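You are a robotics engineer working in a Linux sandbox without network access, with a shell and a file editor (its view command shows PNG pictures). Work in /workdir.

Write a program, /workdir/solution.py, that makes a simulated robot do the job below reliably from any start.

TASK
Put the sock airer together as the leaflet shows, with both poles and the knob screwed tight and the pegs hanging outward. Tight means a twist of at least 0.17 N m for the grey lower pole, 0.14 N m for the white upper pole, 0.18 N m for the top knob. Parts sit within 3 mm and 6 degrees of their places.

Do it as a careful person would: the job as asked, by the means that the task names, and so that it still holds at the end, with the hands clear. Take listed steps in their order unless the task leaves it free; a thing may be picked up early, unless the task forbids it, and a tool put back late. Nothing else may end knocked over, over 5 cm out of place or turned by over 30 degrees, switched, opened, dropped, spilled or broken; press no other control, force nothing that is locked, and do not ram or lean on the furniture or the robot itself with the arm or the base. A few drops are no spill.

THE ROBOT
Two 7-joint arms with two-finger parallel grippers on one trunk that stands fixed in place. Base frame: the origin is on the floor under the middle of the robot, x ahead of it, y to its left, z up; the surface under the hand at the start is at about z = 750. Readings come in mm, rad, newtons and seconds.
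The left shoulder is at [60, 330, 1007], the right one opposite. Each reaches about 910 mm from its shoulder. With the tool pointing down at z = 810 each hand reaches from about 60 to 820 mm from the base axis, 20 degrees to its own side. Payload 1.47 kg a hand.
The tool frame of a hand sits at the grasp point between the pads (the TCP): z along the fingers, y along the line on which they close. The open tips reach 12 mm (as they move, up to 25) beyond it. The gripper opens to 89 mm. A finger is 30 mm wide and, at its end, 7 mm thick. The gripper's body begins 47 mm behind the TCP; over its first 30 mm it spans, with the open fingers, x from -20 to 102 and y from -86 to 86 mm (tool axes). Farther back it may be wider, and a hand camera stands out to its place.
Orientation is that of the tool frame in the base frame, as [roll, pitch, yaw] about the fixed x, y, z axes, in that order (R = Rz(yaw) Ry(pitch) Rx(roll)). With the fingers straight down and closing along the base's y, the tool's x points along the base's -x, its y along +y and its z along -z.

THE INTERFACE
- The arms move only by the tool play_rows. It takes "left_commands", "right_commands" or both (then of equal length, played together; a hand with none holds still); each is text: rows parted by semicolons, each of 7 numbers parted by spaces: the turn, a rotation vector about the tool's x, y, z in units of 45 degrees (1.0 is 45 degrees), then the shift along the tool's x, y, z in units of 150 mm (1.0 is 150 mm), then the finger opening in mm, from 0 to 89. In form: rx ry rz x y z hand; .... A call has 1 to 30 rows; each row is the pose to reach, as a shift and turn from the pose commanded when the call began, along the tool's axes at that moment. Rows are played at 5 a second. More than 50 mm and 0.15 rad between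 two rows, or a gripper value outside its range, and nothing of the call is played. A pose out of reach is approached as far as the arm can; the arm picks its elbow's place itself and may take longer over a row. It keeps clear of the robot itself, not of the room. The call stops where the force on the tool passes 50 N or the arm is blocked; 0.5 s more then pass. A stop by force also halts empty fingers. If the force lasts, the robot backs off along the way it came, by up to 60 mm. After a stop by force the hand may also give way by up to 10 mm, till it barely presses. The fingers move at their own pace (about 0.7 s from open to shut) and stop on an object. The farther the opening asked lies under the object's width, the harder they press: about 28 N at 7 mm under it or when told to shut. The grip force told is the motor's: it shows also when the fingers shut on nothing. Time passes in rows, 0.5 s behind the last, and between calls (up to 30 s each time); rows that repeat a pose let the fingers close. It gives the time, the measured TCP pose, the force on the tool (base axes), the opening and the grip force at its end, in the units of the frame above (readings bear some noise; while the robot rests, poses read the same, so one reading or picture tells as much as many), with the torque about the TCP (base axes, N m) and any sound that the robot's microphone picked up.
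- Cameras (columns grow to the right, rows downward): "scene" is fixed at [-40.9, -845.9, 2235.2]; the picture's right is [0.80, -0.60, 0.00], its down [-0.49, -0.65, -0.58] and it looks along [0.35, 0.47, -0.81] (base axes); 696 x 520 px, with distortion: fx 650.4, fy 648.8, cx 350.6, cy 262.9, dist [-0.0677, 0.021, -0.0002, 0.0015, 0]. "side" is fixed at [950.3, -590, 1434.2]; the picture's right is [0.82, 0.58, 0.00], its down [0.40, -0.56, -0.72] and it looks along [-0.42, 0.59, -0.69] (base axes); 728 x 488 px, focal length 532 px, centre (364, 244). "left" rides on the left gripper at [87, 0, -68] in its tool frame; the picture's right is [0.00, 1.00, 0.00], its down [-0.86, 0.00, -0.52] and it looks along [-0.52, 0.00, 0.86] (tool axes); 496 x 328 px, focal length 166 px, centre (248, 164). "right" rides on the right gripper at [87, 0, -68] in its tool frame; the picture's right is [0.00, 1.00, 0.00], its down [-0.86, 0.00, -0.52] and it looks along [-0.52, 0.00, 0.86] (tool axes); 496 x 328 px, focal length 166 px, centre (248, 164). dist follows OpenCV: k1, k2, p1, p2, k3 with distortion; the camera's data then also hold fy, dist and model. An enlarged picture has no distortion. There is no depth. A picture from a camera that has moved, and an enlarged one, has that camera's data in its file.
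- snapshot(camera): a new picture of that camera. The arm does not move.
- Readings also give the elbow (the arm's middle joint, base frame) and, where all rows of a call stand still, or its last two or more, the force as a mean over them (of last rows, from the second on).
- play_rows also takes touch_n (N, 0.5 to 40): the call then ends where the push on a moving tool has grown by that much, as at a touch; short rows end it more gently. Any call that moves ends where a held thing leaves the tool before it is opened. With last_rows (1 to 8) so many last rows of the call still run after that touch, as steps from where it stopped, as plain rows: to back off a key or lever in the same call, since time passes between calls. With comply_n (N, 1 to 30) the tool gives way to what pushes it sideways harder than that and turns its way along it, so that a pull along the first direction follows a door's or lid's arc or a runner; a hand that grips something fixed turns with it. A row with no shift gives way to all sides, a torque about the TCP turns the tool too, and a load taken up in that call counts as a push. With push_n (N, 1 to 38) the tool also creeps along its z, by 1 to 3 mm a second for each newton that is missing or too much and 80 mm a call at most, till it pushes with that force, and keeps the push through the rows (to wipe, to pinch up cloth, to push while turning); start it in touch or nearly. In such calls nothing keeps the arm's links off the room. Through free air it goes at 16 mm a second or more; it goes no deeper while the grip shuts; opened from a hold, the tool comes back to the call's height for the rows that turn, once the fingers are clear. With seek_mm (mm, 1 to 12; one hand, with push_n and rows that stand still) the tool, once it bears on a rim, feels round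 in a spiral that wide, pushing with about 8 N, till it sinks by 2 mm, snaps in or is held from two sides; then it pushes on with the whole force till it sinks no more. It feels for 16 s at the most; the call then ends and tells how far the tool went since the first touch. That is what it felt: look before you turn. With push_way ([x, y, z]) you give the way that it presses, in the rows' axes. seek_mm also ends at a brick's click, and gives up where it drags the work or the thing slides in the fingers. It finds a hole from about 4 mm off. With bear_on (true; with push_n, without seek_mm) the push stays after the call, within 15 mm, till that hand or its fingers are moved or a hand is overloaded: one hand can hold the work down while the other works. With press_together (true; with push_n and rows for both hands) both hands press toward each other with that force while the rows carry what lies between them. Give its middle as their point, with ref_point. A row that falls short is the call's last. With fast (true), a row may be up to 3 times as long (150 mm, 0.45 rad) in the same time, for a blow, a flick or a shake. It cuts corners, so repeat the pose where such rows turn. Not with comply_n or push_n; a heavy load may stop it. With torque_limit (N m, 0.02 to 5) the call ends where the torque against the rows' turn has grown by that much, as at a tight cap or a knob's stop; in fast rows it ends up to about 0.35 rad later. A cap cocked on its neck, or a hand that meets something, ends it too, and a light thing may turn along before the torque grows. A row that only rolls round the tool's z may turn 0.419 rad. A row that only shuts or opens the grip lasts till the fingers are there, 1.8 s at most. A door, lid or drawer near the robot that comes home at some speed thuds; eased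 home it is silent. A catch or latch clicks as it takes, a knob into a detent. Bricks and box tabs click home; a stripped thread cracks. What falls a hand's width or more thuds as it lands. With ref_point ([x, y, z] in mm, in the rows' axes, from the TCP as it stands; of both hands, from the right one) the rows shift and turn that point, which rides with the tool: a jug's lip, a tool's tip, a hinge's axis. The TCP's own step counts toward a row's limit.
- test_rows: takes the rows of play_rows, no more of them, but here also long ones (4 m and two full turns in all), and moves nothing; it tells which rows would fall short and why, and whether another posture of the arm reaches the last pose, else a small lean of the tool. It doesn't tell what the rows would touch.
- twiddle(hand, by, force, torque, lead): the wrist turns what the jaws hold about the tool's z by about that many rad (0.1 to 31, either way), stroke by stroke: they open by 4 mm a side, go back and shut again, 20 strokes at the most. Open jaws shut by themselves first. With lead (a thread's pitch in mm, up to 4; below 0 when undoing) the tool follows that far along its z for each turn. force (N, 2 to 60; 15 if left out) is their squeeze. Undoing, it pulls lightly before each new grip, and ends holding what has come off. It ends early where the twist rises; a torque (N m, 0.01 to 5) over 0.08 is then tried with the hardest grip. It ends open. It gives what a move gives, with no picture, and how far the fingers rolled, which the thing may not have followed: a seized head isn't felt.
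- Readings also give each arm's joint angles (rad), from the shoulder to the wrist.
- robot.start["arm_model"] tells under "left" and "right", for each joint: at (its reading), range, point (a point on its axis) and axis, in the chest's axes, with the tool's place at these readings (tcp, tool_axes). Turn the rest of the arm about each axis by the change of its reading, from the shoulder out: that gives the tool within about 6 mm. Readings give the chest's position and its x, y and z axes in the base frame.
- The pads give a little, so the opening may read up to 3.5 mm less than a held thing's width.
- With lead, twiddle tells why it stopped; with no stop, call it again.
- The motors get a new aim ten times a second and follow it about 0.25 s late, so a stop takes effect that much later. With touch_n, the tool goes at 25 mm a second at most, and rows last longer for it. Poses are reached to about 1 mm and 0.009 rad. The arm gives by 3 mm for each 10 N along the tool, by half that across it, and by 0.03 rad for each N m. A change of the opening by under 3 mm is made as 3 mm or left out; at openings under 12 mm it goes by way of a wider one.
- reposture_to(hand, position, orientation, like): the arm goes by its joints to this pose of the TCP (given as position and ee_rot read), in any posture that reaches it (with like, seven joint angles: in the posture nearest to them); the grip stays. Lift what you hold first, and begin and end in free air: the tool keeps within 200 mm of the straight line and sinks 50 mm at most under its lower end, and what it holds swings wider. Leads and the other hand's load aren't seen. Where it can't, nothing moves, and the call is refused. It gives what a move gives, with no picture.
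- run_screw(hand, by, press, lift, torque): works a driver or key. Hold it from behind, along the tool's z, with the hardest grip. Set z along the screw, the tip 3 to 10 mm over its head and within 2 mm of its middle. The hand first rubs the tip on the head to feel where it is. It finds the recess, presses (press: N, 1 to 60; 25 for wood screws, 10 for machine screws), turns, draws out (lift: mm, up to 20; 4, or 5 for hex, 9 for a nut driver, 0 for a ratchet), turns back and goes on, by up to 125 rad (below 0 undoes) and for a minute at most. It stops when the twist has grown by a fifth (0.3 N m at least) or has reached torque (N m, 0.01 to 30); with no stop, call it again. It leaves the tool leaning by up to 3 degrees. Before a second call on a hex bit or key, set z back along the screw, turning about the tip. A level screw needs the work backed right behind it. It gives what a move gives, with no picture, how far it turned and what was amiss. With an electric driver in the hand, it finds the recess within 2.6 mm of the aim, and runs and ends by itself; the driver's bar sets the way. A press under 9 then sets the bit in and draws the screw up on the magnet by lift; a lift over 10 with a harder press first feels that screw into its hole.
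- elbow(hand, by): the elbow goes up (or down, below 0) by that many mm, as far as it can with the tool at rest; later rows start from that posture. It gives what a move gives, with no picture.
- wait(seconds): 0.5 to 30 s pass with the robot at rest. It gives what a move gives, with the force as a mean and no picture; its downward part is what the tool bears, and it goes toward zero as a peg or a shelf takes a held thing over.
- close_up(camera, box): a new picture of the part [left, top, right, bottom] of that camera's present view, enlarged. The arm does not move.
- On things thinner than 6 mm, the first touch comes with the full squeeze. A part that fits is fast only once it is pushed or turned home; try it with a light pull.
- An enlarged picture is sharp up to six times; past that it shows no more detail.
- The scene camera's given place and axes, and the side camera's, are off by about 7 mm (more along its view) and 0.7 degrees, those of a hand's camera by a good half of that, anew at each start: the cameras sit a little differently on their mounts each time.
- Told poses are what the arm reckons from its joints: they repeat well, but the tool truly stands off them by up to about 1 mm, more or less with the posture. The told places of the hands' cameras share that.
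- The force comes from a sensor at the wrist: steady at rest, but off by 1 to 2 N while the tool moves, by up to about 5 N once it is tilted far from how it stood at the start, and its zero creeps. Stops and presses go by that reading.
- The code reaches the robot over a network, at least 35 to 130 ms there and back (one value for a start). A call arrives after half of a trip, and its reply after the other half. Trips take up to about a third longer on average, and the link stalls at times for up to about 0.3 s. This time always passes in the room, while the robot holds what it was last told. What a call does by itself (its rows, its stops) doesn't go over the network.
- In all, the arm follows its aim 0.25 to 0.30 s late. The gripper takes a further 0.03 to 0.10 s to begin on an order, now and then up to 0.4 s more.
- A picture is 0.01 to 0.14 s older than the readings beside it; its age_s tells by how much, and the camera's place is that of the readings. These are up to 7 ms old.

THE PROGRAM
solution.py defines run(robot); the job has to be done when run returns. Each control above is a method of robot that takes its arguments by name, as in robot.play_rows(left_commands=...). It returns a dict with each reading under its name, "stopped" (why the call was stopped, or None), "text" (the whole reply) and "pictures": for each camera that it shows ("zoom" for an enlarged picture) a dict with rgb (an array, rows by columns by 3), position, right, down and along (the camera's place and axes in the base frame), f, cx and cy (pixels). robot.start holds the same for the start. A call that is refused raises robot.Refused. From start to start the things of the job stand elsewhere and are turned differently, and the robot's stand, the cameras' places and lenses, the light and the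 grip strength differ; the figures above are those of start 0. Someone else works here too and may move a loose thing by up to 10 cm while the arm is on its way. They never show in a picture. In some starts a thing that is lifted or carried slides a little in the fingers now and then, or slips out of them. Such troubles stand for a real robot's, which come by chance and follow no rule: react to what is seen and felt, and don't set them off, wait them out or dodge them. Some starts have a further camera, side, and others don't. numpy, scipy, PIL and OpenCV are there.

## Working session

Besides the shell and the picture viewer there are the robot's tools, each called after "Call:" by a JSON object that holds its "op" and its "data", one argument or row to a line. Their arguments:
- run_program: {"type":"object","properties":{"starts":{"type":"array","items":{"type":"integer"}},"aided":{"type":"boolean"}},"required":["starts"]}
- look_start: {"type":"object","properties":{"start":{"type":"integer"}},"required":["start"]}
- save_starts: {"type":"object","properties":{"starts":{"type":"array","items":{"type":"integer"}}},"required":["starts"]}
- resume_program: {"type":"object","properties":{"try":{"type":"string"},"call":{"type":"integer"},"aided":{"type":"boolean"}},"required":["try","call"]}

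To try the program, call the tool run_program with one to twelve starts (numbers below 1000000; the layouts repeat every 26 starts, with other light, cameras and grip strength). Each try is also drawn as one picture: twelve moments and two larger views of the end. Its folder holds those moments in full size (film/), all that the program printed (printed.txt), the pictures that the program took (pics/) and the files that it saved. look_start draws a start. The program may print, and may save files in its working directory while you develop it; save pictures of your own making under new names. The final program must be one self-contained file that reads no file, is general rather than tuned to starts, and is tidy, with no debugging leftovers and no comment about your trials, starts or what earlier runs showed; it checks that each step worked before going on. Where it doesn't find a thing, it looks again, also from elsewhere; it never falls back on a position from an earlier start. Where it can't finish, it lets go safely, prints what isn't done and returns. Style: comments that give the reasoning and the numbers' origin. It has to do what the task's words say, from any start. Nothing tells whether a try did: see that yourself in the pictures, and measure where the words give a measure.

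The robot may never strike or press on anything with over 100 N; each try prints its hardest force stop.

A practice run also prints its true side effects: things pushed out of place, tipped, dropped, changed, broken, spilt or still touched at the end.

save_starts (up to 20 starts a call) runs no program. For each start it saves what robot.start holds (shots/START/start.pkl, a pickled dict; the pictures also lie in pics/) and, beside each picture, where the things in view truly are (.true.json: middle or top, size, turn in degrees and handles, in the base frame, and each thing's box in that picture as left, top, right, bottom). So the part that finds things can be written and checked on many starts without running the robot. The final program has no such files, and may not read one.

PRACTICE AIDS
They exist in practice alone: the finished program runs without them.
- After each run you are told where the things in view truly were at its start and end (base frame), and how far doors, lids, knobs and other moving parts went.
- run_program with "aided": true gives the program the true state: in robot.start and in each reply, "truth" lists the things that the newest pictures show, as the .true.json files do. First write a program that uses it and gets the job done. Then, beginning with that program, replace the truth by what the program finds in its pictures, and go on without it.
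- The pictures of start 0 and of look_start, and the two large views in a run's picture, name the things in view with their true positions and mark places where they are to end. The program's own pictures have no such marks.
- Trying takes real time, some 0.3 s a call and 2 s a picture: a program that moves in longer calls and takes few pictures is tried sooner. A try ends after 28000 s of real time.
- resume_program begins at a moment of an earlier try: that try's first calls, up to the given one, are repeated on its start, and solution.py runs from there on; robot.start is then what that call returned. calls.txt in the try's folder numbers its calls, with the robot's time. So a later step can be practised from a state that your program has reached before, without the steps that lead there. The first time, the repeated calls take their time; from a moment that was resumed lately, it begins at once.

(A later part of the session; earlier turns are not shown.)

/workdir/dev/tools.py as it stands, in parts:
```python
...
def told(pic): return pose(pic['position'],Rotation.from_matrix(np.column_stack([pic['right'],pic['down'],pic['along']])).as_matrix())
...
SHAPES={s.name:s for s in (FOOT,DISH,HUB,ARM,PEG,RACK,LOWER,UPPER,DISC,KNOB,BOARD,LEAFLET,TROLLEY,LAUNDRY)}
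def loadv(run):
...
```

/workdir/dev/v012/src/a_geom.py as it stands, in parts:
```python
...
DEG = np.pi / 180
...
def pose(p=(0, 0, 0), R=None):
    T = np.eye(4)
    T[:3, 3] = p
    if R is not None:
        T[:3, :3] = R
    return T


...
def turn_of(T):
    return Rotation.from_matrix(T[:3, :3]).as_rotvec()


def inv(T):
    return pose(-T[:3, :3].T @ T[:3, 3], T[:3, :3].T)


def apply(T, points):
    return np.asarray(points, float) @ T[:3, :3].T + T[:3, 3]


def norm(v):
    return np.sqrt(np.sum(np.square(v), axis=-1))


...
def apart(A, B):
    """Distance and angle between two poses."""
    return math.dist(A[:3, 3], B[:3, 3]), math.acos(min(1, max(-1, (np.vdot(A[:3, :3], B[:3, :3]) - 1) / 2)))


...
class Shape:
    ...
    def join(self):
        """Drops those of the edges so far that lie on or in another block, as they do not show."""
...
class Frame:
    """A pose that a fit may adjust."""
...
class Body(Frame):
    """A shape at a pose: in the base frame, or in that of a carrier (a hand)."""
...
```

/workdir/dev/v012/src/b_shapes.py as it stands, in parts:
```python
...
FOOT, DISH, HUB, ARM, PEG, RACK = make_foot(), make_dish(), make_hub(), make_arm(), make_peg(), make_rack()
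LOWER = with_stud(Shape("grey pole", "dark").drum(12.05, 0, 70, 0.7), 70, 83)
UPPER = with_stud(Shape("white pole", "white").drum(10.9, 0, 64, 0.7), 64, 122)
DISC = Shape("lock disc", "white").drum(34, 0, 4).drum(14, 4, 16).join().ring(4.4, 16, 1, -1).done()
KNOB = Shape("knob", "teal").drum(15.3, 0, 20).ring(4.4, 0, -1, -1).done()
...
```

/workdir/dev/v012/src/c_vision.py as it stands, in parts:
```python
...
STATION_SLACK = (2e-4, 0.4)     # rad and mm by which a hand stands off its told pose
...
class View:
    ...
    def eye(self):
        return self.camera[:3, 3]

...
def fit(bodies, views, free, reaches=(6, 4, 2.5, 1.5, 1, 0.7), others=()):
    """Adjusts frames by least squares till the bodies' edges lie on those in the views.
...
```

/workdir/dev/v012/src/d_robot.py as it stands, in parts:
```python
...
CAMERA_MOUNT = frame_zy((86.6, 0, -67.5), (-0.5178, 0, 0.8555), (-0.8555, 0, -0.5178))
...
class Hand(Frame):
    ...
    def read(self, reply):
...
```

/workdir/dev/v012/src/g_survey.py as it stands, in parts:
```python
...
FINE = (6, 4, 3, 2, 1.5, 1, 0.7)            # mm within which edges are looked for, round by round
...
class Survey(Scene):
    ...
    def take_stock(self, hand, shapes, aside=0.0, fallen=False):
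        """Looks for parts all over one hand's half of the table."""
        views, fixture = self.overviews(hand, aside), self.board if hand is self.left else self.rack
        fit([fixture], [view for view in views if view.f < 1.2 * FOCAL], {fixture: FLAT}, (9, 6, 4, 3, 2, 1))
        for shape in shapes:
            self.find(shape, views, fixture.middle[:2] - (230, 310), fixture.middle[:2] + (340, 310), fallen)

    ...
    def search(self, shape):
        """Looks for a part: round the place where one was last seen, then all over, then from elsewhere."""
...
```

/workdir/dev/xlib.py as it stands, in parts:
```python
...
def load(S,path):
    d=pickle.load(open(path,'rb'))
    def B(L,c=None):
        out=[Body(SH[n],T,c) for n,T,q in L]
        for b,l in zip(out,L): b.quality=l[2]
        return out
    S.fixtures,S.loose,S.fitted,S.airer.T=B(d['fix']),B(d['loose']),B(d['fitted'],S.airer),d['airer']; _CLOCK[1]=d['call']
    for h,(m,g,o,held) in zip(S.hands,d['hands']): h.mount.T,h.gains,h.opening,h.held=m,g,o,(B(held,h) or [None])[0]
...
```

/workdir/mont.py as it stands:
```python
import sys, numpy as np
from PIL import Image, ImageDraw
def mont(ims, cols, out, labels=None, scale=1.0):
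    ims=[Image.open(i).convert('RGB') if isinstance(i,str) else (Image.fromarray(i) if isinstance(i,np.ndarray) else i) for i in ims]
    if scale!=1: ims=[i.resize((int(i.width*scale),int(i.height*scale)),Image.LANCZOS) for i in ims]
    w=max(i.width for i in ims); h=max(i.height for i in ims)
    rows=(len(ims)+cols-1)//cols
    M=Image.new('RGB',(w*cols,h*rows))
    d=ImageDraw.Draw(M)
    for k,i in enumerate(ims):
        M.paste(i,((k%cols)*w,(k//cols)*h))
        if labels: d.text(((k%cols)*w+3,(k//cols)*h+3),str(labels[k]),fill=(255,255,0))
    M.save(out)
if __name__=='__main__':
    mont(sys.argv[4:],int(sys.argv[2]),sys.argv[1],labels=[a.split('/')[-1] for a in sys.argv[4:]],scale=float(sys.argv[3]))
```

```bash
cd /workdir && cat > /tmp/t1.py <<'EOF'
exec(open('/workdir/dev/tools.py').read())
V=loadv('012_start30'); views=[V[i]() for i in (181,182,183)]
for v in views: v.own.append(v.other); print(v.d['side'],v.eye,v.f)
S=V[184]().state; S0=V[183]().state
peg=[b for b in S0 if b.shape is PEG][-1]
fitted=[b for b in S if b.shape in (ARM,HUB,DISC,KNOB,UPPER,LOWER)]
base=min([b for b in fitted if b.shape is ARM],key=lambda b:norm(b.middle-peg.middle))
T0=base.T.copy(); print(apply(T0,(98,0,25)))
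for d in [(0,0,0),(0,2,0),(0,-2,0),(0,0,2),(0,0,-2),(2,0,0),(-2,0,0)]:
  for R in (FINE,FINE[3:]):
    base.T=T0@pose(d)
    q=fit([base],views,{base:(0.005,0.02,0.03,0.5,0.2,0.3)},R,[peg,*fitted])
    print(d,len(R),round(q,2),apply(base.T,(98,0,25)),[round(fit([base],[v],{},(),[peg,*fitted]),2) for v in views],[ (fit([base],[v],{},(),[peg,*fitted]),base.seen)[1] for v in views])
EOF
python /tmp/t1.py; ./rng 012_start30 877 900 | grep -v "airer True"
```

```text
right [342.02 163.87 932.41] 370.6
left [ 546.91  280.22 1052.28] 878.7
left [ 546.91  280.22 1052.28] 878.7
[409.96  39.77 951.29]
(0, 0, 0) 7 0.61 [410.04  39.83 951.15] [0.0, np.float64(0.95), np.float64(0.31)] [0.0, np.float64(132.60000000000002), np.float64(132.60000000000002)]
(0, 0, 0) 4 0.61 [410.05  39.84 951.23] [0.0, np.float64(0.95), np.float64(0.35)] [0.0, np.float64(132.60000000000002), np.float64(132.60000000000002)]
(0, 2, 0) 7 0.63 [409.62  39.4  951.46] [0.0, np.float64(0.43), np.float64(0.43)] [0.0, np.float64(133.0), np.float64(133.0)]
(0, 2, 0) 4 0.67 [409.61  39.43 951.43] [0.0, np.float64(0.42), np.float64(0.44)] [0.0, np.float64(133.0), np.float64(133.0)]
(0, -2, 0) 7 0.49 [410.1   39.88 951.12] [0.0, np.float64(0.85), np.float64(0.21)] [0.0, np.float64(131.20000000000005), np.float64(131.20000000000005)]
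(0, -2, 0) 4 0.53 [410.36  40.15 950.97] [0.0, np.float64(0.63), np.float64(0.29)] [0.0, np.float64(130.20000000000002), np.float64(130.20000000000002)]
(0, 0, 2) 7 0.65 [409.77  39.87 952.19] [0.0, np.float64(0.27), np.float64(0.42)] [0.0, np.float64(133.00000000000003), np.float64(133.00000000000003)]
(0, 0, 2) 4 0.46 [410.05  39.74 953.38] [0.0, np.float64(0.42), np.float64(0.49)] [0.0, np.float64(134.60000000000002), np.float64(134.60000000000002)]
(0, 0, -2) 7 0.68 [410.19  39.82 949.93] [0.0, np.float64(0.41), np.float64(0.96)] [0.0, np.float64(131.20000000000002), np.float64(131.20000000000002)]
(0, 0, -2) 4 0.67 [410.19  39.87 949.65] [0.0, np.float64(0.37), np.float64(0.96)] [0.0, np.float64(131.20000000000002), np.float64(131.20000000000002)]
(2, 0, 0) 7 0.61 [411.18  42.05 952.16] [0.0, np.float64(0.95), np.float64(0.33)] [0.0, np.float64(133.0), np.float64(133.0)]
(2, 0, 0) 4 0.51 [410.28  41.91 951.85] [0.0, np.float64(0.83), np.float64(0.3)] [0.0, np.float64(132.60000000000002), np.float64(132.60000000000002)]
(-2, 0, 0) 7 0.61 [408.97  37.67 950.12] [0.0, np.float64(0.95), np.float64(0.35)] [0.0, np.float64(131.20000000000002), np.float64(131.20000000000002)]
(-2, 0, 0) 4 0.49 [410.39  37.94 950.97] [0.0, np.float64(0.81), np.float64(0.27)] [0.0, np.float64(132.20000000000005), np.float64(132.20000000000005)]
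877 p193 held 0.87 1 T([0.05 -0.35 0.11] [-0.5 -0. -0.])
877 p193 FIT left peg [120. 0. 185.] T([576.27 -74.12 961.85] [3.9 180. 0.7])
888 p196 lined up 3 0.93 T([-1.12 0.06 1.03] [-0.5 -0.1 -0.2]) base 0.89 T([0.23 -0.02 -0.12] [0.4 -0.1 0.]) 750.24
894 p196 proud [0.6 0.02 -0.96] [-0.3 0.3 3.4]
899 p198 INSPECT <peg [582.1 -74.4 935.5] tilt4.9 yaw-2.8 q0.90> 2 T([-0.42 0.53 0.4] [-0.4 5. 0.1]) z 185.5 | true [1.3 -0.3 -0.2] -3.00 5
899 p198 === SAVED peg2
899 p198 no grasp <peg [631.3 -375.1 765.7] tilt86.6 yaw113.5 q0.87> 470 0
899 p198 DRAG right <peg [631.3 -375.1 765.7] tilt86.6 yaw113.5 q0.87> [17.47 30.33 -0.] T([615.39 -354.5 794.68] [127.3 127.3 0.]) 3.25
```

```bash
cd /workdir && cat > /tmp/t2.py <<'EOF'
exec(open('/workdir/dev/tools.py').read())
def raw(run):
    out=[]
    with open(f'/workdir/runs/{run}/views.pkl','rb') as f:
        while True:
            try: out.append(pickle.load(f))
            except Exception: return out
D=raw('012_start30')
for i in (182,183): print(D[i]['pic'],D[i]['station'][:3,3])
for s in (26,30,32,35):
    D=raw(f'012_start{s}'); r=[]
    for i in range(1,len(D)):
        a,b=D[i-1],D[i]
        if a['side']==b['side'] and b['call']==a['call']+1:
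            far,t=apart(told(a['pic']),told(b['pic'])); r.append((i,round(far,1),round(t/DEG,2)))
    print(s,len(r),[(i,float(a),float(b)) for i,a,b in r if a>.25 or b>.08])
EOF
python /tmp/t2.py | cut -c1-900
```

```text
{'position': array([ 548.5,  282. , 1053.2]), 'right': array([ 0.28, -0.51,  0.81]), 'down': array([-0.84,  0.28,  0.47]), 'along': array([-0.47, -0.81, -0.35]), 'f': 878.7, 'cx': 245.4, 'cy': 158.7, 'age_s': 0.026} [ 467.76  209.49 1036.03]
{'position': array([ 548.8,  282.4, 1052.6]), 'right': array([ 0.29, -0.51,  0.81]), 'down': array([-0.83,  0.28,  0.47]), 'along': array([-0.47, -0.81, -0.34]), 'f': 878.7, 'cx': 245.4, 'cy': 158.7, 'age_s': 0.036} [ 467.76  209.49 1036.03]
26 21 [(1, 0.3, 0.02), (13, 0.3, 0.01), (31, 0.3, 0.02), (124, 0.3, 0.04)]
30 34 [(1, 0.3, 0.03), (5, 0.3, 0.03), (26, 0.3, 0.03), (169, 0.4, 0.09), (183, 0.8, 0.49), (221, 0.7, 0.06), (222, 0.4, 0.03)]
32 21 [(17, 0.4, 0.04), (27, 0.3, 0.03), (35, 0.4, 0.03)]
35 27 [(5, 0.3, 0.04), (26, 0.4, 0.03), (32, 0.4, 0.05), (33, 0.5, 0.03), (130, 0.3, 0.08), (198, 0.4, 0.03), (207, 0.3, 0.07)]
```

```bash
cd /workdir && cat > /tmp/t3.py <<'EOF'
exec(open('/tmp/t2.py').read().split("D=raw")[0])
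for s in (26,28,30,32,35):
    D=raw(f'012_start{s}')
    for side in ('left','right'):
        M=[];I=[];seen=set()
        for i,d in enumerate(D):
            key=(d['sid'],d['station'][:3,3].round(-1).tobytes())
            if d['side']!=side or key in seen: continue
            seen.add(key)
            A=told(d['pic'])@inv(CAMERA_MOUNT); S=d['station']
            T=pose(2*S[:3,3]-A[:3,3],S[:3,:3]@A[:3,:3].T@S[:3,:3])
            m=inv(CAMERA_MOUNT)@inv(T)@told(d['pic']); M.append(np.r_[m[:3,3],turn_of(m)/DEG]); I.append(i)
        M=np.array(M); med=np.median(M,0); E=M-med
        print(s,side,len(M),med,'sd',E.std(0),[(I[k],float(norm(E[k,:3]).round(1)),float(norm(E[k,3:]).round(2))) for k in range(len(E)) if norm(E[k,:3])>.6 or norm(E[k,3:])>.15])
EOF
python /tmp/t3.py | cut -c1-500; grep -n "def snapshot\|def close_up" -A8 dev/mock.py | head -40; ls runs/012_start30 | head -40; ls runs/00*/*.pkl | head
```

```text
26 left 82 [ 0.07 -0.08  0.17  0.04 -0.01 -0.01] sd [0.32 0.3  0.26 0.05 0.06 0.08] [(6, 1.0, 0.06), (20, 0.7, 0.07), (23, 0.6, 0.09), (38, 0.6, 0.02), (39, 0.9, 0.16), (41, 0.8, 0.11), (67, 0.8, 0.58), (77, 1.0, 0.17), (78, 0.6, 0.12), (84, 0.7, 0.12), (87, 0.6, 0.11), (92, 0.7, 0.13), (94, 0.7, 0.04), (99, 0.6, 0.07), (101, 0.6, 0.07), (105, 0.9, 0.11), (121, 0.7, 0.05), (139, 0.8, 0.25), (150, 0.7, 0.09), (151, 0.6, 0.21), (163, 0.8, 0.1), (179, 0.6, 0.23), (181, 0.6, 0.06)]
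26 right 88 [ 0.1  -0.03 -0.16  0.05 -0.01 -0.01] sd [0.36 0.4  0.3  0.05 0.06 0.06] [(35, 0.7, 0.06), (53, 1.1, 0.33), (55, 0.6, 0.13), (62, 0.6, 0.06), (71, 0.7, 0.1), (74, 0.5, 0.18), (75, 0.6, 0.11), (76, 0.7, 0.07), (79, 0.6, 0.09), (82, 0.7, 0.1), (83, 0.7, 0.11), (86, 0.7, 0.07), (88, 0.6, 0.11), (100, 0.6, 0.02), (102, 0.6, 0.07), (107, 0.9, 0.11), (109, 1.2, 0.09), (110, 0.8, 0.07), (129, 1.0, 0.11), (130, 0.9, 0.07), (132, 0.7, 0.11), (138, 0.8, 0.07), (140, 0.7, 0.07), (144, 0.6, 0.14
28 left 56 [-0.04  0.36  4.29  0.1  -0.01  0.04] sd [0.4  0.54 0.28 0.05 0.05 0.04] [(0, 0.5, 0.17), (6, 0.6, 0.07), (44, 0.9, 0.06), (45, 0.7, 0.06), (46, 0.6, 0.03), (49, 1.0, 0.12), (52, 0.7, 0.05), (61, 0.6, 0.08), (62, 1.4, 0.02), (63, 1.1, 0.03), (71, 0.9, 0.07), (73, 1.0, 0.02), (81, 1.0, 0.06), (90, 1.0, 0.12), (93, 0.8, 0.13), (95, 0.6, 0.1), (102, 0.6, 0.1), (103, 0.7, 0.05), (105, 0.8, 0.07), (115, 0.7, 0.08), (116, 1.0, 0.11), (117, 1.9, 0.09), (119, 0.7, 0.09), (125, 0.8, 0.18), (12
28 right 73 [-0.2   0.05 -0.22  0.04 -0.    0.04] sd [0.44 0.46 0.36 0.06 0.07 0.07] [(2, 0.7, 0.08), (14, 0.6, 0.08), (16, 1.1, 0.1), (19, 0.7, 0.13), (20, 0.7, 0.13), (34, 0.8, 0.15), (40, 0.9, 0.16), (41, 0.8, 0.08), (42, 0.7, 0.11), (43, 0.3, 0.15), (50, 0.6, 0.09), (54, 0.7, 0.12), (55, 0.7, 0.16), (57, 0.7, 0.07), (65, 1.3, 0.19), (66, 0.8, 0.07), (68, 0.8, 0.06), (78, 0.7, 0.11), (79, 0.7, 0.09), (80, 0.9, 0.09), (85, 0.7, 0.12), (86, 0.7, 0.06), (87, 1.8, 0.42), (94, 0.6, 0.1), (97, 0.8,
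30 left 91 [-0.06  0.15  0.16 -0.   -0.   -0.02] sd [0.35 0.34 0.3  0.07 0.07 0.05] [(4, 0.7, 0.14), (6, 0.6, 0.15), (19, 0.5, 0.18), (38, 1.1, 0.11), (43, 0.8, 0.13), (46, 0.5, 0.16), (74, 1.1, 0.08), (76, 1.1, 0.06), (80, 0.8, 0.07), (81, 0.8, 0.09), (90, 0.7, 0.05), (92, 0.7, 0.08), (98, 0.7, 0.08), (108, 0.5, 0.21), (117, 0.7, 0.08), (119, 0.7, 0.13), (127, 0.6, 0.09), (134, 0.6, 0.16), (141, 0.7, 0.17), (144, 0.7, 0.11), (145, 0.6, 0.2), (146, 1.1, 0.11), (150, 0.6, 0.05), (154, 0.5, 0.16),
30 right 110 [ 0.03  0.3  -0.27  0.05 -0.01 -0.02] sd [0.41 0.36 0.3  0.08 0.06 0.06] [(2, 0.6, 0.13), (25, 0.6, 0.18), (28, 0.9, 0.08), (35, 0.3, 0.16), (36, 0.7, 0.12), (49, 0.7, 0.13), (58, 0.4, 0.16), (67, 0.7, 0.11), (70, 0.6, 0.08), (72, 1.0, 0.06), (75, 0.8, 0.09), (79, 0.6, 0.16), (84, 1.0, 0.07), (86, 1.0, 0.07), (87, 0.7, 0.14), (93, 0.7, 0.06), (95, 1.0, 0.11), (102, 0.3, 0.17), (103, 0.6, 0.25), (104, 0.7, 0.04), (106, 0.6, 0.08), (113, 1.1, 0.13), (114, 0.7, 0.11), (126, 0.8, 0.1), 
32 left 81 [ 0.03 -0.07  0.29  0.05  0.02 -0.02] sd [0.34 0.36 0.26 0.06 0.06 0.05] [(4, 0.9, 0.07), (8, 0.8, 0.05), (44, 1.2, 0.14), (49, 0.2, 0.16), (63, 0.9, 0.05), (68, 0.6, 0.14), (73, 0.7, 0.14), (83, 0.6, 0.16), (84, 0.8, 0.14), (95, 0.7, 0.02), (101, 0.7, 0.12), (102, 0.9, 0.09), (109, 1.1, 0.05), (111, 0.7, 0.14), (118, 0.6, 0.14), (119, 0.5, 0.16), (128, 0.9, 0.08), (138, 0.6, 0.07), (145, 1.0, 0.02), (155, 0.9, 0.03), (171, 0.6, 0.09), (173, 0.7, 0.1), (178, 1.1, 0.02), (186, 0.7, 0.0
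32 right 113 [ 0.02 -0.01 -0.11  0.04  0.03 -0.02] sd [0.42 0.34 0.32 0.06 0.05 0.05] [(14, 0.9, 0.1), (18, 0.7, 0.04), (37, 0.7, 0.04), (40, 0.7, 0.05), (41, 0.8, 0.07), (47, 0.6, 0.09), (50, 0.6, 0.08), (51, 0.8, 0.02), (62, 0.7, 0.14), (66, 0.8, 0.1), (78, 0.7, 0.05), (79, 0.8, 0.08), (80, 0.6, 0.09), (82, 0.8, 0.12), (88, 0.6, 0.1), (90, 1.0, 0.08), (96, 0.8, 0.13), (98, 0.8, 0.11), (99, 0.6, 0.05), (107, 0.7, 0.08), (110, 0.8, 0.16), (112, 0.8, 0.12), (113, 0.9, 0.11), (115, 0.7, 0.08), (11
35 left 77 [-0.24 -0.06  0.36 -0.03  0.04 -0.05] sd [0.37 0.51 0.33 0.07 0.07 0.07] [(0, 0.5, 0.18), (4, 1.0, 0.18), (53, 0.7, 0.14), (56, 0.2, 0.18), (79, 1.3, 0.1), (80, 1.1, 0.2), (82, 1.0, 0.11), (87, 1.2, 0.08), (89, 1.2, 0.07), (95, 1.1, 0.12), (96, 1.2, 0.17), (98, 1.3, 0.11), (111, 1.4, 0.11), (112, 1.1, 0.09), (114, 1.2, 0.09), (120, 1.2, 0.13), (121, 1.2, 0.16), (123, 1.2, 0.04), (142, 0.8, 0.13), (146, 1.0, 0.1), (147, 0.9, 0.14), (149, 0.9, 0.13), (165, 1.0, 0.15), (176, 0.9, 0.12), 
35 right 105 [-0.12  0.21 -0.24  0.02 -0.01 -0.01] sd [0.5  0.42 0.48 0.1  0.09 0.06] [(2, 0.7, 0.15), (12, 0.2, 0.18), (14, 0.8, 0.19), (16, 0.8, 0.19), (18, 1.2, 0.09), (19, 0.7, 0.18), (34, 0.7, 0.13), (37, 0.8, 0.1), (40, 0.8, 0.13), (41, 1.2, 0.15), (42, 0.9, 0.2), (43, 0.7, 0.17), (47, 0.6, 0.09), (50, 0.8, 0.09), (54, 0.9, 0.12), (59, 0.7, 0.13), (63, 0.8, 0.17), (64, 1.1, 0.15), (72, 0.7, 0.1), (75, 0.7, 0.16), (78, 1.0, 0.12), (81, 1.0, 0.21), (83, 0.7, 0.14), (84, 0.9, 0.11), (85, 0.8,
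103:    def close_up(s,camera,box):
104-        h=s.H.get(camera,s.H['left']); C=h.T@CAMERA_MOUNT; k=min(496/(box[2]-box[0]),328/(box[3]-box[1])); c=np.array([248,164])+k*(np.array([248,164])-[(box[0]+box[2])/2,(box[1]+box[3])/2]); s.n+=1; s.clock+=.5
105-        B=s.bodies+[Body(gripper(round(g.w),g is not h),g.T) for g in s.H.values()]
106-        return dict(pictures=dict(zoom=dict(rgb=render(C,FOCAL*k,c,B),position=C[:3,3]+err(h,h.q),right=C[:3,0],down=C[:3,1],along=C[:3,2],f=FOCAL*k,cx=c[0],cy=c[1])))
107:    def snapshot(s,camera): return dict(pictures={camera:s.close_up(camera,[0,0,496,328])['pictures']['zoom']})
108-@functools.cache
109-def dense(sh):
110-    p=lattice(sh.low,sh.high,1. if sh.radius<50 else 2.).reshape(-1,3) if sh.radius<100 else sh.wire
111-    return np.vstack([p[abs(sh.distance(p)+.7)<.7],sh.wire])
112-SEATS={DISH:16,LOWER:20,UPPER:90,HUB:155,ARM:175,DISC:185,KNOB:201,PEG:185}; TWIDDLE_TEXT='stopped: the twist at the wrist rose to the torque asked for'
113-if os.path.exists('/workdir/dev/mock_more.py'): exec(open('/workdir/dev/mock_more.py').read())
114-if __name__=='__main__':
115-    n=int(sys.argv[1]); B=[Body(SH[k],T) for k,T in pickle.load(open(f'/workdir/dev/layouts/{n}.pkl','rb'))]
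calls.txt
film
film.png
log.txt
pics
printed.txt
solution.py
state_arm1.pkl
state_arm2.pkl
state_arm3.pkl
state_arm4.pkl
state_arm5.pkl
state_arm6.pkl
state_dish1.pkl
state_end.pkl
state_grey1.pkl
state_greyt.pkl
state_hub1.pkl
state_knob1.pkl
state_knobt.pkl
state_last.pkl
state_lock1.pkl
state_peg1.pkl
state_peg2.pkl
state_peg3.pkl
state_peg4.pkl
state_peg5.pkl
state_peg6.pkl
state_survey.pkl
state_whit1.pkl
state_whitt.pkl
views.pkl
runs/004_start2/data.pkl
runs/005_start0/data.pkl
runs/005_start1/data.pkl
runs/005_start3/data.pkl
runs/005_start4/data.pkl
runs/006_start0/data.pkl
runs/006_start1/data.pkl
runs/006_start10/data.pkl
runs/006_start11/data.pkl
runs/006_start3/data.pkl
```

```bash
cd /workdir && cat > /tmp/t4.py <<'EOF'
exec(open('/tmp/t2.py').read().split("D=raw")[0])
import re,collections
G=collections.defaultdict(list)
for s in (26,27,29,30,32,35):
    D=raw(f'012_start{s}'); C={}
    for l in open(f'/workdir/runs/012_start{s}/log.txt'):
        m=re.match(r'\[(\d+) \d+ \d+ p\d+\] +\. ([lr]) (\w+).* e \[(.*?)\]',l)
        if m: C[int(m[1])]=(m[2],m[3],np.array(m[4].split(),float))
    for side in ('left','right'):
        M=[];I=[];seen=set()
        for i,d in enumerate(D):
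            key=(d['sid'],d['station'][:3,3].round(-1).tobytes())
            if d['side']!=side or key in seen: continue
            seen.add(key)
            A=told(d['pic'])@inv(CAMERA_MOUNT); S=d['station']
            T=pose(2*S[:3,3]-A[:3,3],S[:3,:3]@A[:3,:3].T@S[:3,:3])
            c=C[max(k for k in C if k<d['call'])]
            G[(c[0]==side[0],c[1] if c[0]==side[0] else '')].append(np.r_[(A-T)[:3,3],turn_of(A@inv(T))/DEG,c[2]])
for k,v in G.items():
    v=np.array(v); print(k,len(v),'mean',v.mean(0)[:6],'sd',v.std(0)[:6],'corr e',[round(np.corrcoef(v[:,i],v[:,6+i])[0,1],2) for i in range(3)])
print({k:np.array2string(np.asarray(v),precision=6) for k,v in D[5]['pic'].items()})
EOF
python /tmp/t4.py | cut -c1-400; sed -n 1,12p runs/012_start30/calls.txt | cut -c1-200; grep -ln "keys()" runs/*/solution.py | head -3
```

```text
(True, 'repo') 537 mean [-0.06  0.03 -0.19  0.01  0.01  0.03] sd [0.44 0.38 0.41 0.07 0.09 0.07] corr e [np.float64(-0.13), np.float64(-0.17), np.float64(-0.24)]
(True, 'play') 373 mean [ 0.02  0.   -0.1   0.01  0.02  0.02] sd [0.41 0.33 0.36 0.07 0.07 0.04] corr e [np.float64(-0.15), np.float64(-0.13), np.float64(-0.11)]
(False, '') 177 mean [-0.05  0.04 -0.25  0.01  0.02  0.02] sd [0.4  0.35 0.36 0.07 0.07 0.05] corr e [np.float64(0.05), np.float64(0.05), np.float64(-0.06)]
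{'position': '[ 430.8 -148.  1025.3]', 'right': '[-0.0022 -1.      0.0017]', 'down': '[-0.7693  0.0006 -0.6388]', 'along': '[ 0.6388 -0.0027 -0.7693]', 'f': '990.5', 'cx': '248.', 'cy': '167.', 'age_s': '0.024'}
1 0.8 s play_rows
2 3.1 s reposture_to
3 5.2 s reposture_to
4 6.4 s play_rows
5 10.3 s reposture_to
6 12.2 s reposture_to
7 13.9 s reposture_to
8 14.0 s snapshot
9 14.2 s snapshot
10 16.0 s reposture_to
11 18.0 s reposture_to
12 18.1 s snapshot
runs/003_start4/solution.py
```

```bash
cd /workdir && grep -n "keys()" -B2 -A2 runs/003_start4/solution.py | cut -c1-200 | head -20; head -c 1500 runs/003_start4/printed.txt; sed -n 60,300p src/a_geom.py | grep -n "def \|class " 
```

```text
5-        t=time.time()
6-        r = robot.close_up(camera=cam, box=box)
7:        print(time.time()-t, list(r.keys()))
8-    t=time.time()
9-    r=robot.play_rows(left_commands="0 0 0 0 0 0.1 80; 0 0 0.2 0 0 0.2 80")
10:    print(time.time()-t, r['text'], list(r.keys()), list(r['pictures']))
11-    r=robot.test_rows(left_commands="0 0 2 0 0 0.1 80; 0 0 4 0 0 0.2 80")
12-    print(r)
0.9590144157409668 ['stopped', 'text', '2.03 times; it has an f, cx and cy of its own', 'truth', 'pictures']
0.611647367477417 ['stopped', 'text', '6.07 times; it has an f, cx and cy of its own', 'truth', 'pictures']
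0.6302759647369385 ['stopped', 'text', '6.07 times; it has an f, cx and cy of its own', 'truth', 'pictures']
0.5233585834503174 ['stopped', 'text', '6.07 times; it has an f, cx and cy of its own', 'truth', 'pictures']
0.5366559028625488 ['stopped', 'text', '8.09 times; it has an f, cx and cy of its own', 'truth', 'pictures']
0.5898256301879883 ['stopped', 'text', '6.07 times; it has an f, cx and cy of its own', 'truth', 'pictures']
0.5331144332885742 ['stopped', 'text', '6.07 times; it has an f, cx and cy of its own', 'truth', 'pictures']
Traceback (most recent call last):
  File "solution.py", line 9, in run
    r=robot.play_rows(left_commands="0 0 0 0 0 0.1 80; 0 0 0.2 0 0 0.2 80")
Refused: row 2 steps farther than a row can; nothing moved
5:def angle(a, b):
9:def wrap(a, period=2 * np.pi):
13:def heading(T):
17:def frame_zy(p, z, y):
24:def swing(a, b):
29:def about(point, T):
34:def between(A, B, share):
40:def apart(A, B):
45:def ramp(v, low, high):
49:def circle(n):
57:class Shape:
58:    def __init__(self, name, tint=None, step=2.0):
64:    def edge(self, points, tangent, face1, face2, rounding=0.0):
70:    def line(self, a, b, face1, face2, rounding=0.0):
76:    def ring(self, radius, z, up, out=1, rounding=0.0):
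81:    def prism(self, outline, low, high, T=np.eye(4), rounding=0.0, edges=True):
95:    def box(self, x0, x1, y0, y1, z0, z1, **more):
99:    def tube(self, radius, z0, z1, rounding=0.0):
103:    def drum(self, radius, z0, z1, rounding=0.0):
107:    def join(self):
116:    def done(self):
128:    def wire(self):
137:    def distance(self, points):
144:    def entry(self, eye, points, until=1.0, grow=0.0):
154:    def crosses(self, eye, points, until=1.0, grow=0.0):
157:    def outline(self, eye):
187:class Frame:
190:    def __init__(self, T):
194:class Body(Frame):
197:    def __init__(self, shape, T, carrier=None):
203:    def world(self):
207:    def middle(self):
211:    def lowest(self):
214:    def ride_on(self, carrier):
217:    def distance(self, points, far=40.0):
224:    def gap(self, other, far=40.0):
229:    def entry(self, eye, points, grow=1.0):
238:    def hides(self, eye, points, grow=1.0):
```

Call:
{"op": "save_starts", "data": {
  "starts": [52,53,54,55,56,57,58,59,60,61,62,63,78,79,80,81,82,83,84,85]
}}

```text
shots/52: start.pkl, pics/000_scene.true.json, pics/000_right.true.json, pics/000_left.true.json, pics/000_side.true.json
shots/53: start.pkl, pics/000_scene.true.json, pics/000_right.true.json, pics/000_left.true.json, pics/000_side.true.json
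shots/54: start.pkl, pics/000_scene.true.json, pics/000_right.true.json, pics/000_left.true.json, pics/000_side.true.json
shots/55: start.pkl, pics/000_scene.true.json, pics/000_right.true.json, pics/000_left.true.json, pics/000_side.true.json
shots/56: start.pkl, pics/000_scene.true.json, pics/000_right.true.json, pics/000_left.true.json, pics/000_side.true.json
shots/57: start.pkl, pics/000_scene.true.json, pics/000_right.true.json, pics/000_left.true.json, pics/000_side.true.json
shots/58: start.pkl, pics/000_scene.true.json, pics/000_right.true.json, pics/000_left.true.json, pics/000_side.true.json
shots/59: start.pkl, pics/000_scene.true.json, pics/000_right.true.json, pics/000_left.true.json, pics/000_side.true.json
shots/60: start.pkl, pics/000_scene.true.json, pics/000_right.true.json, pics/000_left.true.json, pics/000_side.true.json
shots/61: start.pkl, pics/000_scene.true.json, pics/000_right.true.json, pics/000_left.true.json, pics/000_side.true.json
shots/62: start.pkl, pics/000_scene.true.json, pics/000_right.true.json, pics/000_left.true.json, pics/000_side.true.json
shots/63: start.pkl, pics/000_scene.true.json, pics/000_right.true.json, pics/000_left.true.json, pics/000_side.true.json
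shots/78: start.pkl, pics/000_scene.true.json, pics/000_right.true.json, pics/000_left.true.json, pics/000_side.true.json
shots/79: start.pkl, pics/000_scene.true.json, pics/000_right.true.json, pics/000_left.true.json, pics/000_side.true.json
shots/80: start.pkl, pics/000_scene.true.json, pics/000_right.true.json, pics/000_left.true.json, pics/000_side.true.json
shots/81: start.pkl, pics/000_scene.true.json, pics/000_right.true.json, pics/000_left.true.json, pics/000_side.true.json
shots/82: start.pkl, pics/000_scene.true.json, pics/000_right.true.json, pics/000_left.true.json, pics/000_side.true.json
shots/83: start.pkl, pics/000_scene.true.json, pics/000_right.true.json, pics/000_left.true.json, pics/000_side.true.json
shots/84: start.pkl, pics/000_scene.true.json, pics/000_right.true.json, pics/000_left.true.json, pics/000_side.true.json
shots/85: start.pkl, pics/000_scene.true.json, pics/000_right.true.json, pics/000_left.true.json, pics/000_side.true.json
```

```bash
cd /workdir && cat > /tmp/t5.py <<'EOF'
exec(open('/workdir/dev/tools.py').read())
for f in sorted(glob.glob('shots/*/start.pkl'),key=lambda f:int(f.split('/')[1])):
    S=pickle.load(open(f,'rb')); o=[]
    if int(f.split('/')[1])<50: continue
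    for side in ('left','right'):
        T=pose(S[side+'_position'],Rotation.from_euler('xyz',S[side+'_ee_rot']).as_matrix()); p=S['pictures'][side]
        m=inv(CAMERA_MOUNT)@inv(T)@told(p); o+=[m[:3,3].round(1),round(norm(turn_of(m))/DEG,2),p['f'],p['cx'],p['cy'],p['rgb'].shape[:2],'dist' in p,int(p['rgb'].mean())]
    print(f.split('/')[1],*o,np.round(S['chest position']))
EOF
python /tmp/t5.py | sed -E 's/ +/ /g'
```

```text
52 [ 0.1 -0.4 0.2] 0.11 166.1 248.0 164.0 (328, 496) False 68 [-0.3 0.3 -0.2] 0.18 166.1 248.0 164.0 (328, 496) False 62 [ -0. -0. 1007.]
53 [-0. 0.4 0.6] 0.09 166.1 248.0 164.0 (328, 496) False 69 [ 0.5 -0. -0.5] 0.12 166.1 248.0 164.0 (328, 496) False 60 [ 0. 0. 1007.]
54 [ 0.2 -0.8 0.3] 0.07 166.1 248.0 164.0 (328, 496) False 80 [-0.6 -0.1 -0.3] 0.03 166.1 248.0 164.0 (328, 496) False 64 [ 0. -0. 1007.]
55 [ 0.1 -0.3 0.2] 0.11 166.1 248.0 164.0 (328, 496) False 71 [-0.7 -0.3 -0.4] 0.13 166.1 248.0 164.0 (328, 496) False 53 [ -0. 0. 1007.]
56 [-0.1 -0.2 0.5] 0.18 166.1 248.0 164.0 (328, 496) False 58 [-0.2 -0.1 -0.5] 0.14 166.1 248.0 164.0 (328, 496) False 66 [ -0. 0. 1007.]
57 [-0.1 -0.1 0.3] 0.08 166.1 248.0 164.0 (328, 496) False 74 [0. 0.3 0.3] 0.14 166.1 248.0 164.0 (328, 496) False 62 [ -0. 0. 1007.]
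58 [ 0.3 -0.5 0.1] 0.09 166.1 248.0 164.0 (328, 496) False 89 [-0.4 -0.3 -0.3] 0.14 166.1 248.0 164.0 (328, 496) False 79 [ 0. 0. 1007.]
59 [ 0. -0.2 0.3] 0.13 166.1 248.0 164.0 (328, 496) False 54 [ 0.1 -0. -0.4] 0.11 166.1 248.0 164.0 (328, 496) False 54 [ -0. 0. 1007.]
60 [ 0.3 -0.1 0.3] 0.1 166.1 248.0 164.0 (328, 496) False 77 [-0. -0.3 -0.4] 0.16 166.1 248.0 164.0 (328, 496) False 90 [ -0. 0. 1007.]
61 [ 0.4 0.2 -0.1] 0.11 166.1 248.0 164.0 (328, 496) False 76 [-0.1 -0.1 -0.4] 0.07 166.1 248.0 164.0 (328, 496) False 58 [ -0. -0. 1007.]
62 [-0. -0.1 0.8] 0.13 166.1 248.0 164.0 (328, 496) False 76 [ 0.5 0.3 -0.1] 0.03 166.1 248.0 164.0 (328, 496) False 67 [ 0. 0. 1007.]
63 [ 0.1 -0.3 0.3] 0.1 166.1 248.0 164.0 (328, 496) False 66 [ 0.1 -0.1 -0.4] 0.08 166.1 248.0 164.0 (328, 496) False 56 [ -0. 0. 1007.]
78 [ 0.4 -0.4 0. ] 0.19 166.1 248.0 164.0 (328, 496) False 95 [-0.3 0.1 -0.5] 0.19 166.1 248.0 164.0 (328, 496) False 83 [ -0. 0. 1007.]
79 [ 0.1 -0.1 0.7] 0.07 166.1 248.0 164.0 (328, 496) False 78 [ 0.4 -1. -0. ] 0.07 166.1 248.0 164.0 (328, 496) False 67 [ 0. -0. 1007.]
80 [-0.4 -0.1 0.4] 0.07 166.1 248.0 164.0 (328, 496) False 77 [0.3 0.8 0.2] 0.08 166.1 248.0 164.0 (328, 496) False 71 [ 0. -0. 1007.]
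81 [ 0.1 -0.3 0.2] 0.14 166.1 248.0 164.0 (328, 496) False 113 [-0.7 -0.1 -0.5] 0.16 166.1 248.0 164.0 (328, 496) False 72 [ 0. 0. 1007.]
82 [ 0.4 -0.1 0.4] 0.1 166.1 248.0 164.0 (328, 496) False 94 [ 0.4 -0.1 -0.4] 0.11 166.1 248.0 164.0 (328, 496) False 70 [ -0. -0. 1007.]
83 [ 0.3 -0.1 -0. ] 0.17 166.1 248.0 164.0 (328, 496) False 73 [ 0.1 -0.2 -0.3] 0.15 166.1 248.0 164.0 (328, 496) False 54 [ -0. -0. 1007.]
84 [-0.2 -0.5 0.3] 0.1 166.1 248.0 164.0 (328, 496) False 65 [-0.7 -0. -0.5] 0.11 166.1 248.0 164.0 (328, 496) False 62 [ 0. 0. 1007.]
85 [0.2 0.2 0.2] 0.05 166.1 248.0 164.0 (328, 496) False 65 [ 0.2 0.2 -0.2] 0.09 166.1 248.0 164.0 (328, 496) False 57 [ 0. -0. 1007.]
```

```bash
cd /workdir && for s in 26 27 29 30 32 34 35 37; do ./ev 012_start$s "SAVED arm6" "SAVED lock1" | grep "lined up" | sed -E 's/.*base ([0-9.]+) T\(\[[^]]*\] \[([^]]*)\].*/\1 \2/' | awk '{printf "%s:%.1f ", $1, sqrt($2*$2+$3*$3)}'; ./ev 012_start$s "SAVED arm6" "SAVED lock1" | grep INSPECT | sed -E 's/.*q([0-9.]+)> ([0-9]).* ([0-9]+)$/\2:\1:\3/' | tr '\n' ' '; echo; done; ./ev 012_start28 | grep calibrated | cut -c1-250; grep -n "FIT .* arm" runs/012_start28/log.txt | cut -c1-60
```

```text
0.97:0.2 0.96:0.1 0.95:0.2 0.95:0.1 0.95:0.1 0.92:0.4 2:0.71:4 2:0.90:4 2:0.95:4 2:0.92:4 2:0.94:4 2:0.94:4 
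0.96:0.0 0.96:0.3 0.97:3.3 0.96:2.6 0.95:3.5 0.75:1.8 0.95:0.1 2:0.95:4 2:0.46:7 4:0.96:7 2:0.67:6 4:0.90:6 2:0.62:6 4:0.96:6 2:0.61:4 4:0.60:4 2:0.63:4 4:0.95:4 
0.97:0.1 0.96:0.1 0.97:0.1 0.95:0.1 0.97:0.3 0.95:0.1 2:0.93:4 2:0.91:4 2:0.92:4 2:0.92:4 2:0.97:4 2:0.63:4 4:0.94:4 
0.97:0.1 0.97:0.2 0.83:3.0 0.95:3.7 0.94:3.7 0.85:1.7 2:0.79:4 2:0.56:8 4:0.79:8 2:0.54:6 4:0.95:6 2:0.60:5 4:0.94:5 2:0.61:4 4:0.75:4 2:0.67:4 4:0.95:4 
0.96:0.2 0.94:0.1 0.95:0.2 0.96:0.2 0.96:0.2 0.94:0.1 2:0.64:4 4:0.89:4 2:0.63:4 4:0.76:4 2:0.93:4 2:0.89:4 2:0.63:4 4:0.78:4 2:0.93:4 
0.97:0.2 0.95:0.2 0.98:2.4 0.93:3.2 0.96:3.9 0.64:2.9 2:0.83:4 2:0.90:6 2:0.59:6 4:0.91:6 2:0.59:6 4:0.92:6 2:0.64:4 4:0.64:4 2:0.66:4 4:0.85:4 
0.97:0.2 0.98:0.2 0.97:1.8 0.87:2.2 0.90:2.2 0.88:0.5 2:0.89:4 2:0.53:6 4:0.86:6 2:0.93:6 2:0.72:4 4:0.90:4 2:0.75:4 4:0.97:4 2:0.83:4 
0.97:0.2 0.96:0.2 0.95:0.2 0.86:2.5 0.90:0.5 0.92:0.1 2:0.93:4 2:0.94:4 2:0.32:8 4:0.57:8 2:0.56:4 4:0.94:4 2:0.95:4 2:0.95:4 
[59 70 5 p22] calibrated 16 <foot [676.5 -103.7 749.7] tilt0.0 yaw-0.0 q0.95> [0.92, 0.86, 0.9, 0.85, 0.78, 0.78] T([-4.09 1.19 -10.23] [-0.3 0.1 -0.]) T([-1.11 3.83 -3.15] [0.1 -0.8 0.2])
309:[310 660 49 p80] FIT right arm [ 22.   0. 175.] T([566.4
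350:[348 717 53 p89] FIT right arm [ 11.    19.05 175.  ] T(
424:[416 818 63 p101] FIT right arm [ 22.   0. 175.] T([ 562
465:[453 874 69 p110] FIT right arm [-11.    19.05 175.  ] T
529:[515 979 82 p124] FIT right arm [ 22.   0. 175.] T([ 559
565:[547 1030 87 p133] FIT right arm [ 22.   0. 175.] T([566
```

```bash
cd /workdir && python - <<'EOF'
import json
d=json.load(open('shots/52/pics/000_scene.true.json'))
L=d if isinstance(d,list) else d.get('things',d)
print([ (t.get('name')) for t in L]); print(L[0])
EOF
cat dev/resume.py; ls dev; cat build.py; grep -n "true" dev/*.py | cut -c1-200 | head
```

```text
['airer foot', 'drip dish', 'slotted hub', 'lock disc', 'airer arm', 'hanging peg', 'airer arm', 'hanging peg', 'airer arm', 'hanging peg', 'airer arm', 'hanging peg', 'airer arm', 'hanging peg', 'airer arm', 'hanging peg']
{'name': 'airer foot', 'centre': [586.0, 25.0, 767.0], 'size': [150.0, 150.0, 34.0], 'yaw': -131.0, 'tilt': 0, 'foot_top_z': [750.0, 784.0], 'box': [332, 258, 401, 302]}
_assemble=Job.assemble
def _resume(self):
    robot=self.left.robot
    if robot.start['clock']<5: return _assemble(self)
    path=restore(self,robot)
    if 'survey' in path: self.persist(self.draw_foot)
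    if path.endswith('t.pkl'): self.persist(self.tighten,[s for s in STEPS if s.shape is self.fitted[-1].shape][0])
    self.build()
Job.assemble=_resume
_TRUTH={}
class _Proxy:
    def __init__(s,r): s._r=r
    def __getattr__(s,k):
        f=getattr(s._r,k)
        if k not in('snapshot','close_up'): return f
        def g(**kw):
            r=f(**kw); _TRUTH['now']=r.get('truth') or []; return r
        return g
_note=note
def note(*a):
    if a[0] in ('INSPECT','found','PICK') and _TRUTH.get('now'):
        b=[x for x in a if isinstance(x,Body)][0]; T=[t for t in _TRUTH['now'] if b.shape.name in t['name']]
        if T: t=min(T,key=lambda t:norm(t['centre']-b.middle)); a=(*a,'| true',(t['centre']-b.middle).round(1),t['yaw'],t['tilt'])
    _note(*a)
_run=run
def run(robot):
    try: _run(_Proxy(robot))
    except BaseException:
        import traceback; note('CRASH',traceback.format_exc()); raise
    finally: note('END')
base0.py
debug.py
ed.py
go.py
kin0.py
layouts
mock.py
mounts6.pkl
pegs.py
pegstat.py
resume.py
st.py
t.py
tools.py
v012
x1.py
x2.py
x3.py
xlib.py
"""build.py [main.py] -> dev build with debug; build.py final -> tidy build"""
import sys,glob
final=sys.argv[1:]==['final']
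text=''.join(open(f).read() for f in sorted(glob.glob('/workdir/src/[a-z]_*.py')))
if final: text=''.join(l for l in text.splitlines(True) if not l.rstrip().endswith('#DEV')).rstrip()+'\n'
else: text+='\n'+open('/workdir/dev/debug.py').read()+''.join(open(f).read() for f in sys.argv[1:])
compile(text,'solution.py','exec'); open('/workdir/solution.py','w').write(text); print(len(text.splitlines()),'lines')
dev/resume.py:23:        if T: t=min(T,key=lambda t:norm(t['centre']-b.middle)); a=(*a,'| true',(t['centre']-b.middle).round(1),t['yaw'],t['tilt'])
```

```bash
cd /workdir && cat > dev/surv.py <<'EOF'
"""offline survey on the saved views of a run: surv.py RUN starts..."""
exec(open('/workdir/dev/tools.py').read())
import re
if os.environ.get('SS'): STATION_SLACK=eval(os.environ['SS'])
def note(*a): pass
for s in sys.argv[2:]:
    run=f'{sys.argv[1]}_start{s}'; V=loadv(run); L=open(f'/workdir/runs/{run}/log.txt').read().split('=== SAVED survey')[0].split('\n')
    P=lambda l:int(re.search(r' p(\d+)\]',l)[1])
    p0=P([l for l in L if 'calibrated' in l][0]); F=[l for l in L if '] found' in l]; p1,p2=P(F[0]),P(F[-1])
    tr=json.load(open(f'/workdir/shots/{int(s)%26+52}/pics/000_scene.true.json')); tr=tr if isinstance(tr,list) else tr['things']
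    st=pickle.load(open(f'/workdir/runs/{run}/state_survey.pkl','rb'))
    S=Survey.__new__(Survey); S.fixtures=[Body(SHAPES[n],T) for n,T,q in st['fix']]; S.board,S.rack=S.fixtures[1:3]; S.airer=Frame(st['airer']); S.fitted=[Body(FOOT,np.eye(4),S.airer)]; S.loose=[]; S.hands=[]; S.left,S.right='l','r'; S.last_seen={}
    def ov(hand,aside=0):
        vs=[V[i]() for i in (range(p0,p1) if hand=='l' else range(p1,p2))]
        for v in vs: v.own.append(v.other)
        return vs
    S.overviews=ov; t=time.time()
    S.take_stock('l',[DISH,HUB,DISC,KNOB,LOWER,UPPER]); S.take_stock('r',[ARM,PEG]); o=[]
    for sh in (DISH,HUB,DISC,KNOB,LOWER,UPPER,ARM,PEG):
        B=[b for b in S.loose if b.shape is sh]; T=[t for t in tr if sh.name in t['name']]
        E=np.array([min((t['centre']-b.middle for t in T),key=norm) if T else (0,0,758-b.lowest) for b in B]).reshape(-1,3)
        o.append(f"{sh.name[:4]}{len(B) if len(B)!=1 else ''} "+('%.2f %.1f/%.1f'%(min(b.quality for b in B),norm(E[:,:2]).max(),E[np.abs(E[:,2]).argmax(),2]) if B else ''))
    print(s,'%.0fs'%(time.time()-t),' | '.join(o),flush=True)
EOF
(python dev/surv.py 012 26 27 28 29 30 31 > /tmp/a1 2>&1 & python dev/surv.py 012 32 33 34 35 36 37 > /tmp/a2 2>&1; wait; cat /tmp/a1 /tmp/a2 | cut -c1-220)
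```

```text
26 24s dish 0.85 1.4/-0.4 | hub 0.94 0.8/-0.3 | lock 0.86 0.5/0.4 | knob 0.91 0.0/0.0 | grey 0.88 0.0/8.0 | whit 0.88 0.0/0.0 | arm6 0.70 1.4/-2.1 | peg6 0.76 1.5/-2.7
27 28s dish 0.82 0.7/-0.5 | hub 0.94 0.8/-0.1 | lock 0.85 0.7/-1.6 | knob 0.89 0.0/0.0 | grey 0.94 0.0/0.0 | whit 0.86 0.0/0.0 | arm6 0.63 11.0/5.0 | peg6 0.80 1.2/-1.1
28 20s dish 0.83 0.6/-1.0 | hub 0.96 0.7/-0.2 | lock 0.89 0.8/-0.6 | knob 0.87 0.0/0.0 | grey 0.94 0.0/2.6 | whit 0.88 0.0/0.0 | arm6 0.84 1.4/-1.8 | peg6 0.80 1.1/-0.6
29 21s dish 0.89 0.7/-0.4 | hub 0.96 0.7/-0.1 | lock 0.90 0.9/-1.3 | knob 0.82 0.0/0.0 | grey 0.92 0.0/0.0 | whit 0.90 0.0/0.0 | arm6 0.78 0.9/-1.6 | peg6 0.75 0.9/-0.5
30 27s dish 0.87 0.9/-0.6 | hub 0.95 0.5/-0.2 | lock 0.90 0.9/-0.4 | knob 0.92 0.0/0.0 | grey 0.93 0.0/8.0 | whit 0.92 0.0/0.0 | arm6 0.74 1.2/-1.3 | peg6 0.78 1.7/-1.1
31 23s dish 0.88 0.2/0.0 | hub 0.93 0.1/-0.4 | lock 0.86 0.2/-0.1 | knob 0.91 0.0/0.0 | grey 0.95 0.0/8.0 | whit 0.83 0.0/0.0 | arm6 0.78 1.9/-1.3 | peg6 0.70 2.3/-3.5
32 22s dish 0.86 0.8/-0.6 | hub 0.95 0.8/-0.2 | lock 0.94 0.6/-0.5 | knob 0.87 0.0/0.0 | grey 0.91 0.0/8.0 | whit 0.92 0.0/0.0 | arm5 0.60 7.5/-5.6 | peg5 0.56 4.4/-5.4
33 23s dish 0.75 1.7/-1.0 | hub 0.91 1.5/0.4 | lock 0.87 1.4/-1.6 | knob 0.76 0.0/0.0 | grey 0.92 0.0/0.0 | whit 0.88 0.0/0.0 | arm6 0.77 1.6/-1.2 | peg6 0.63 10.3/-9.9
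34 26s dish 0.84 1.3/-0.3 | hub 0.97 0.6/-0.2 | lock 0.86 0.6/-0.5 | knob 0.89 0.0/0.0 | grey 0.95 0.0/8.0 | whit 0.80 0.0/0.0 | arm6 0.86 1.3/-0.9 | peg6 0.81 1.7/1.5
35 24s dish 0.85 1.4/-0.4 | hub 0.81 1.1/-0.3 | lock 0.74 0.7/2.8 | knob 0.83 0.0/3.1 | grey 0.91 0.0/8.0 | whit 0.89 0.0/0.0 | arm6 0.70 1.5/-0.9 | peg6 0.69 1.7/-1.3
36 25s dish 0.76 0.7/-0.5 | hub 0.92 0.9/-0.2 | lock 0.75 0.7/-0.1 | knob 0.69 0.0/3.1 | grey 0.95 0.0/8.0 | whit 0.86 0.0/0.0 | arm6 0.81 1.0/-1.3 | peg6 0.71 0.9/-0.8
37 23s dish 0.82 0.2/-0.3 | hub 0.86 0.5/-0.2 | lock 0.86 0.9/-1.4 | knob 0.90 0.0/0.0 | grey 0.92 0.0/8.0 | whit 0.86 0.0/0.0 | arm6 0.79 0.7/-0.7 | peg6 0.76 1.0/-0.9
```

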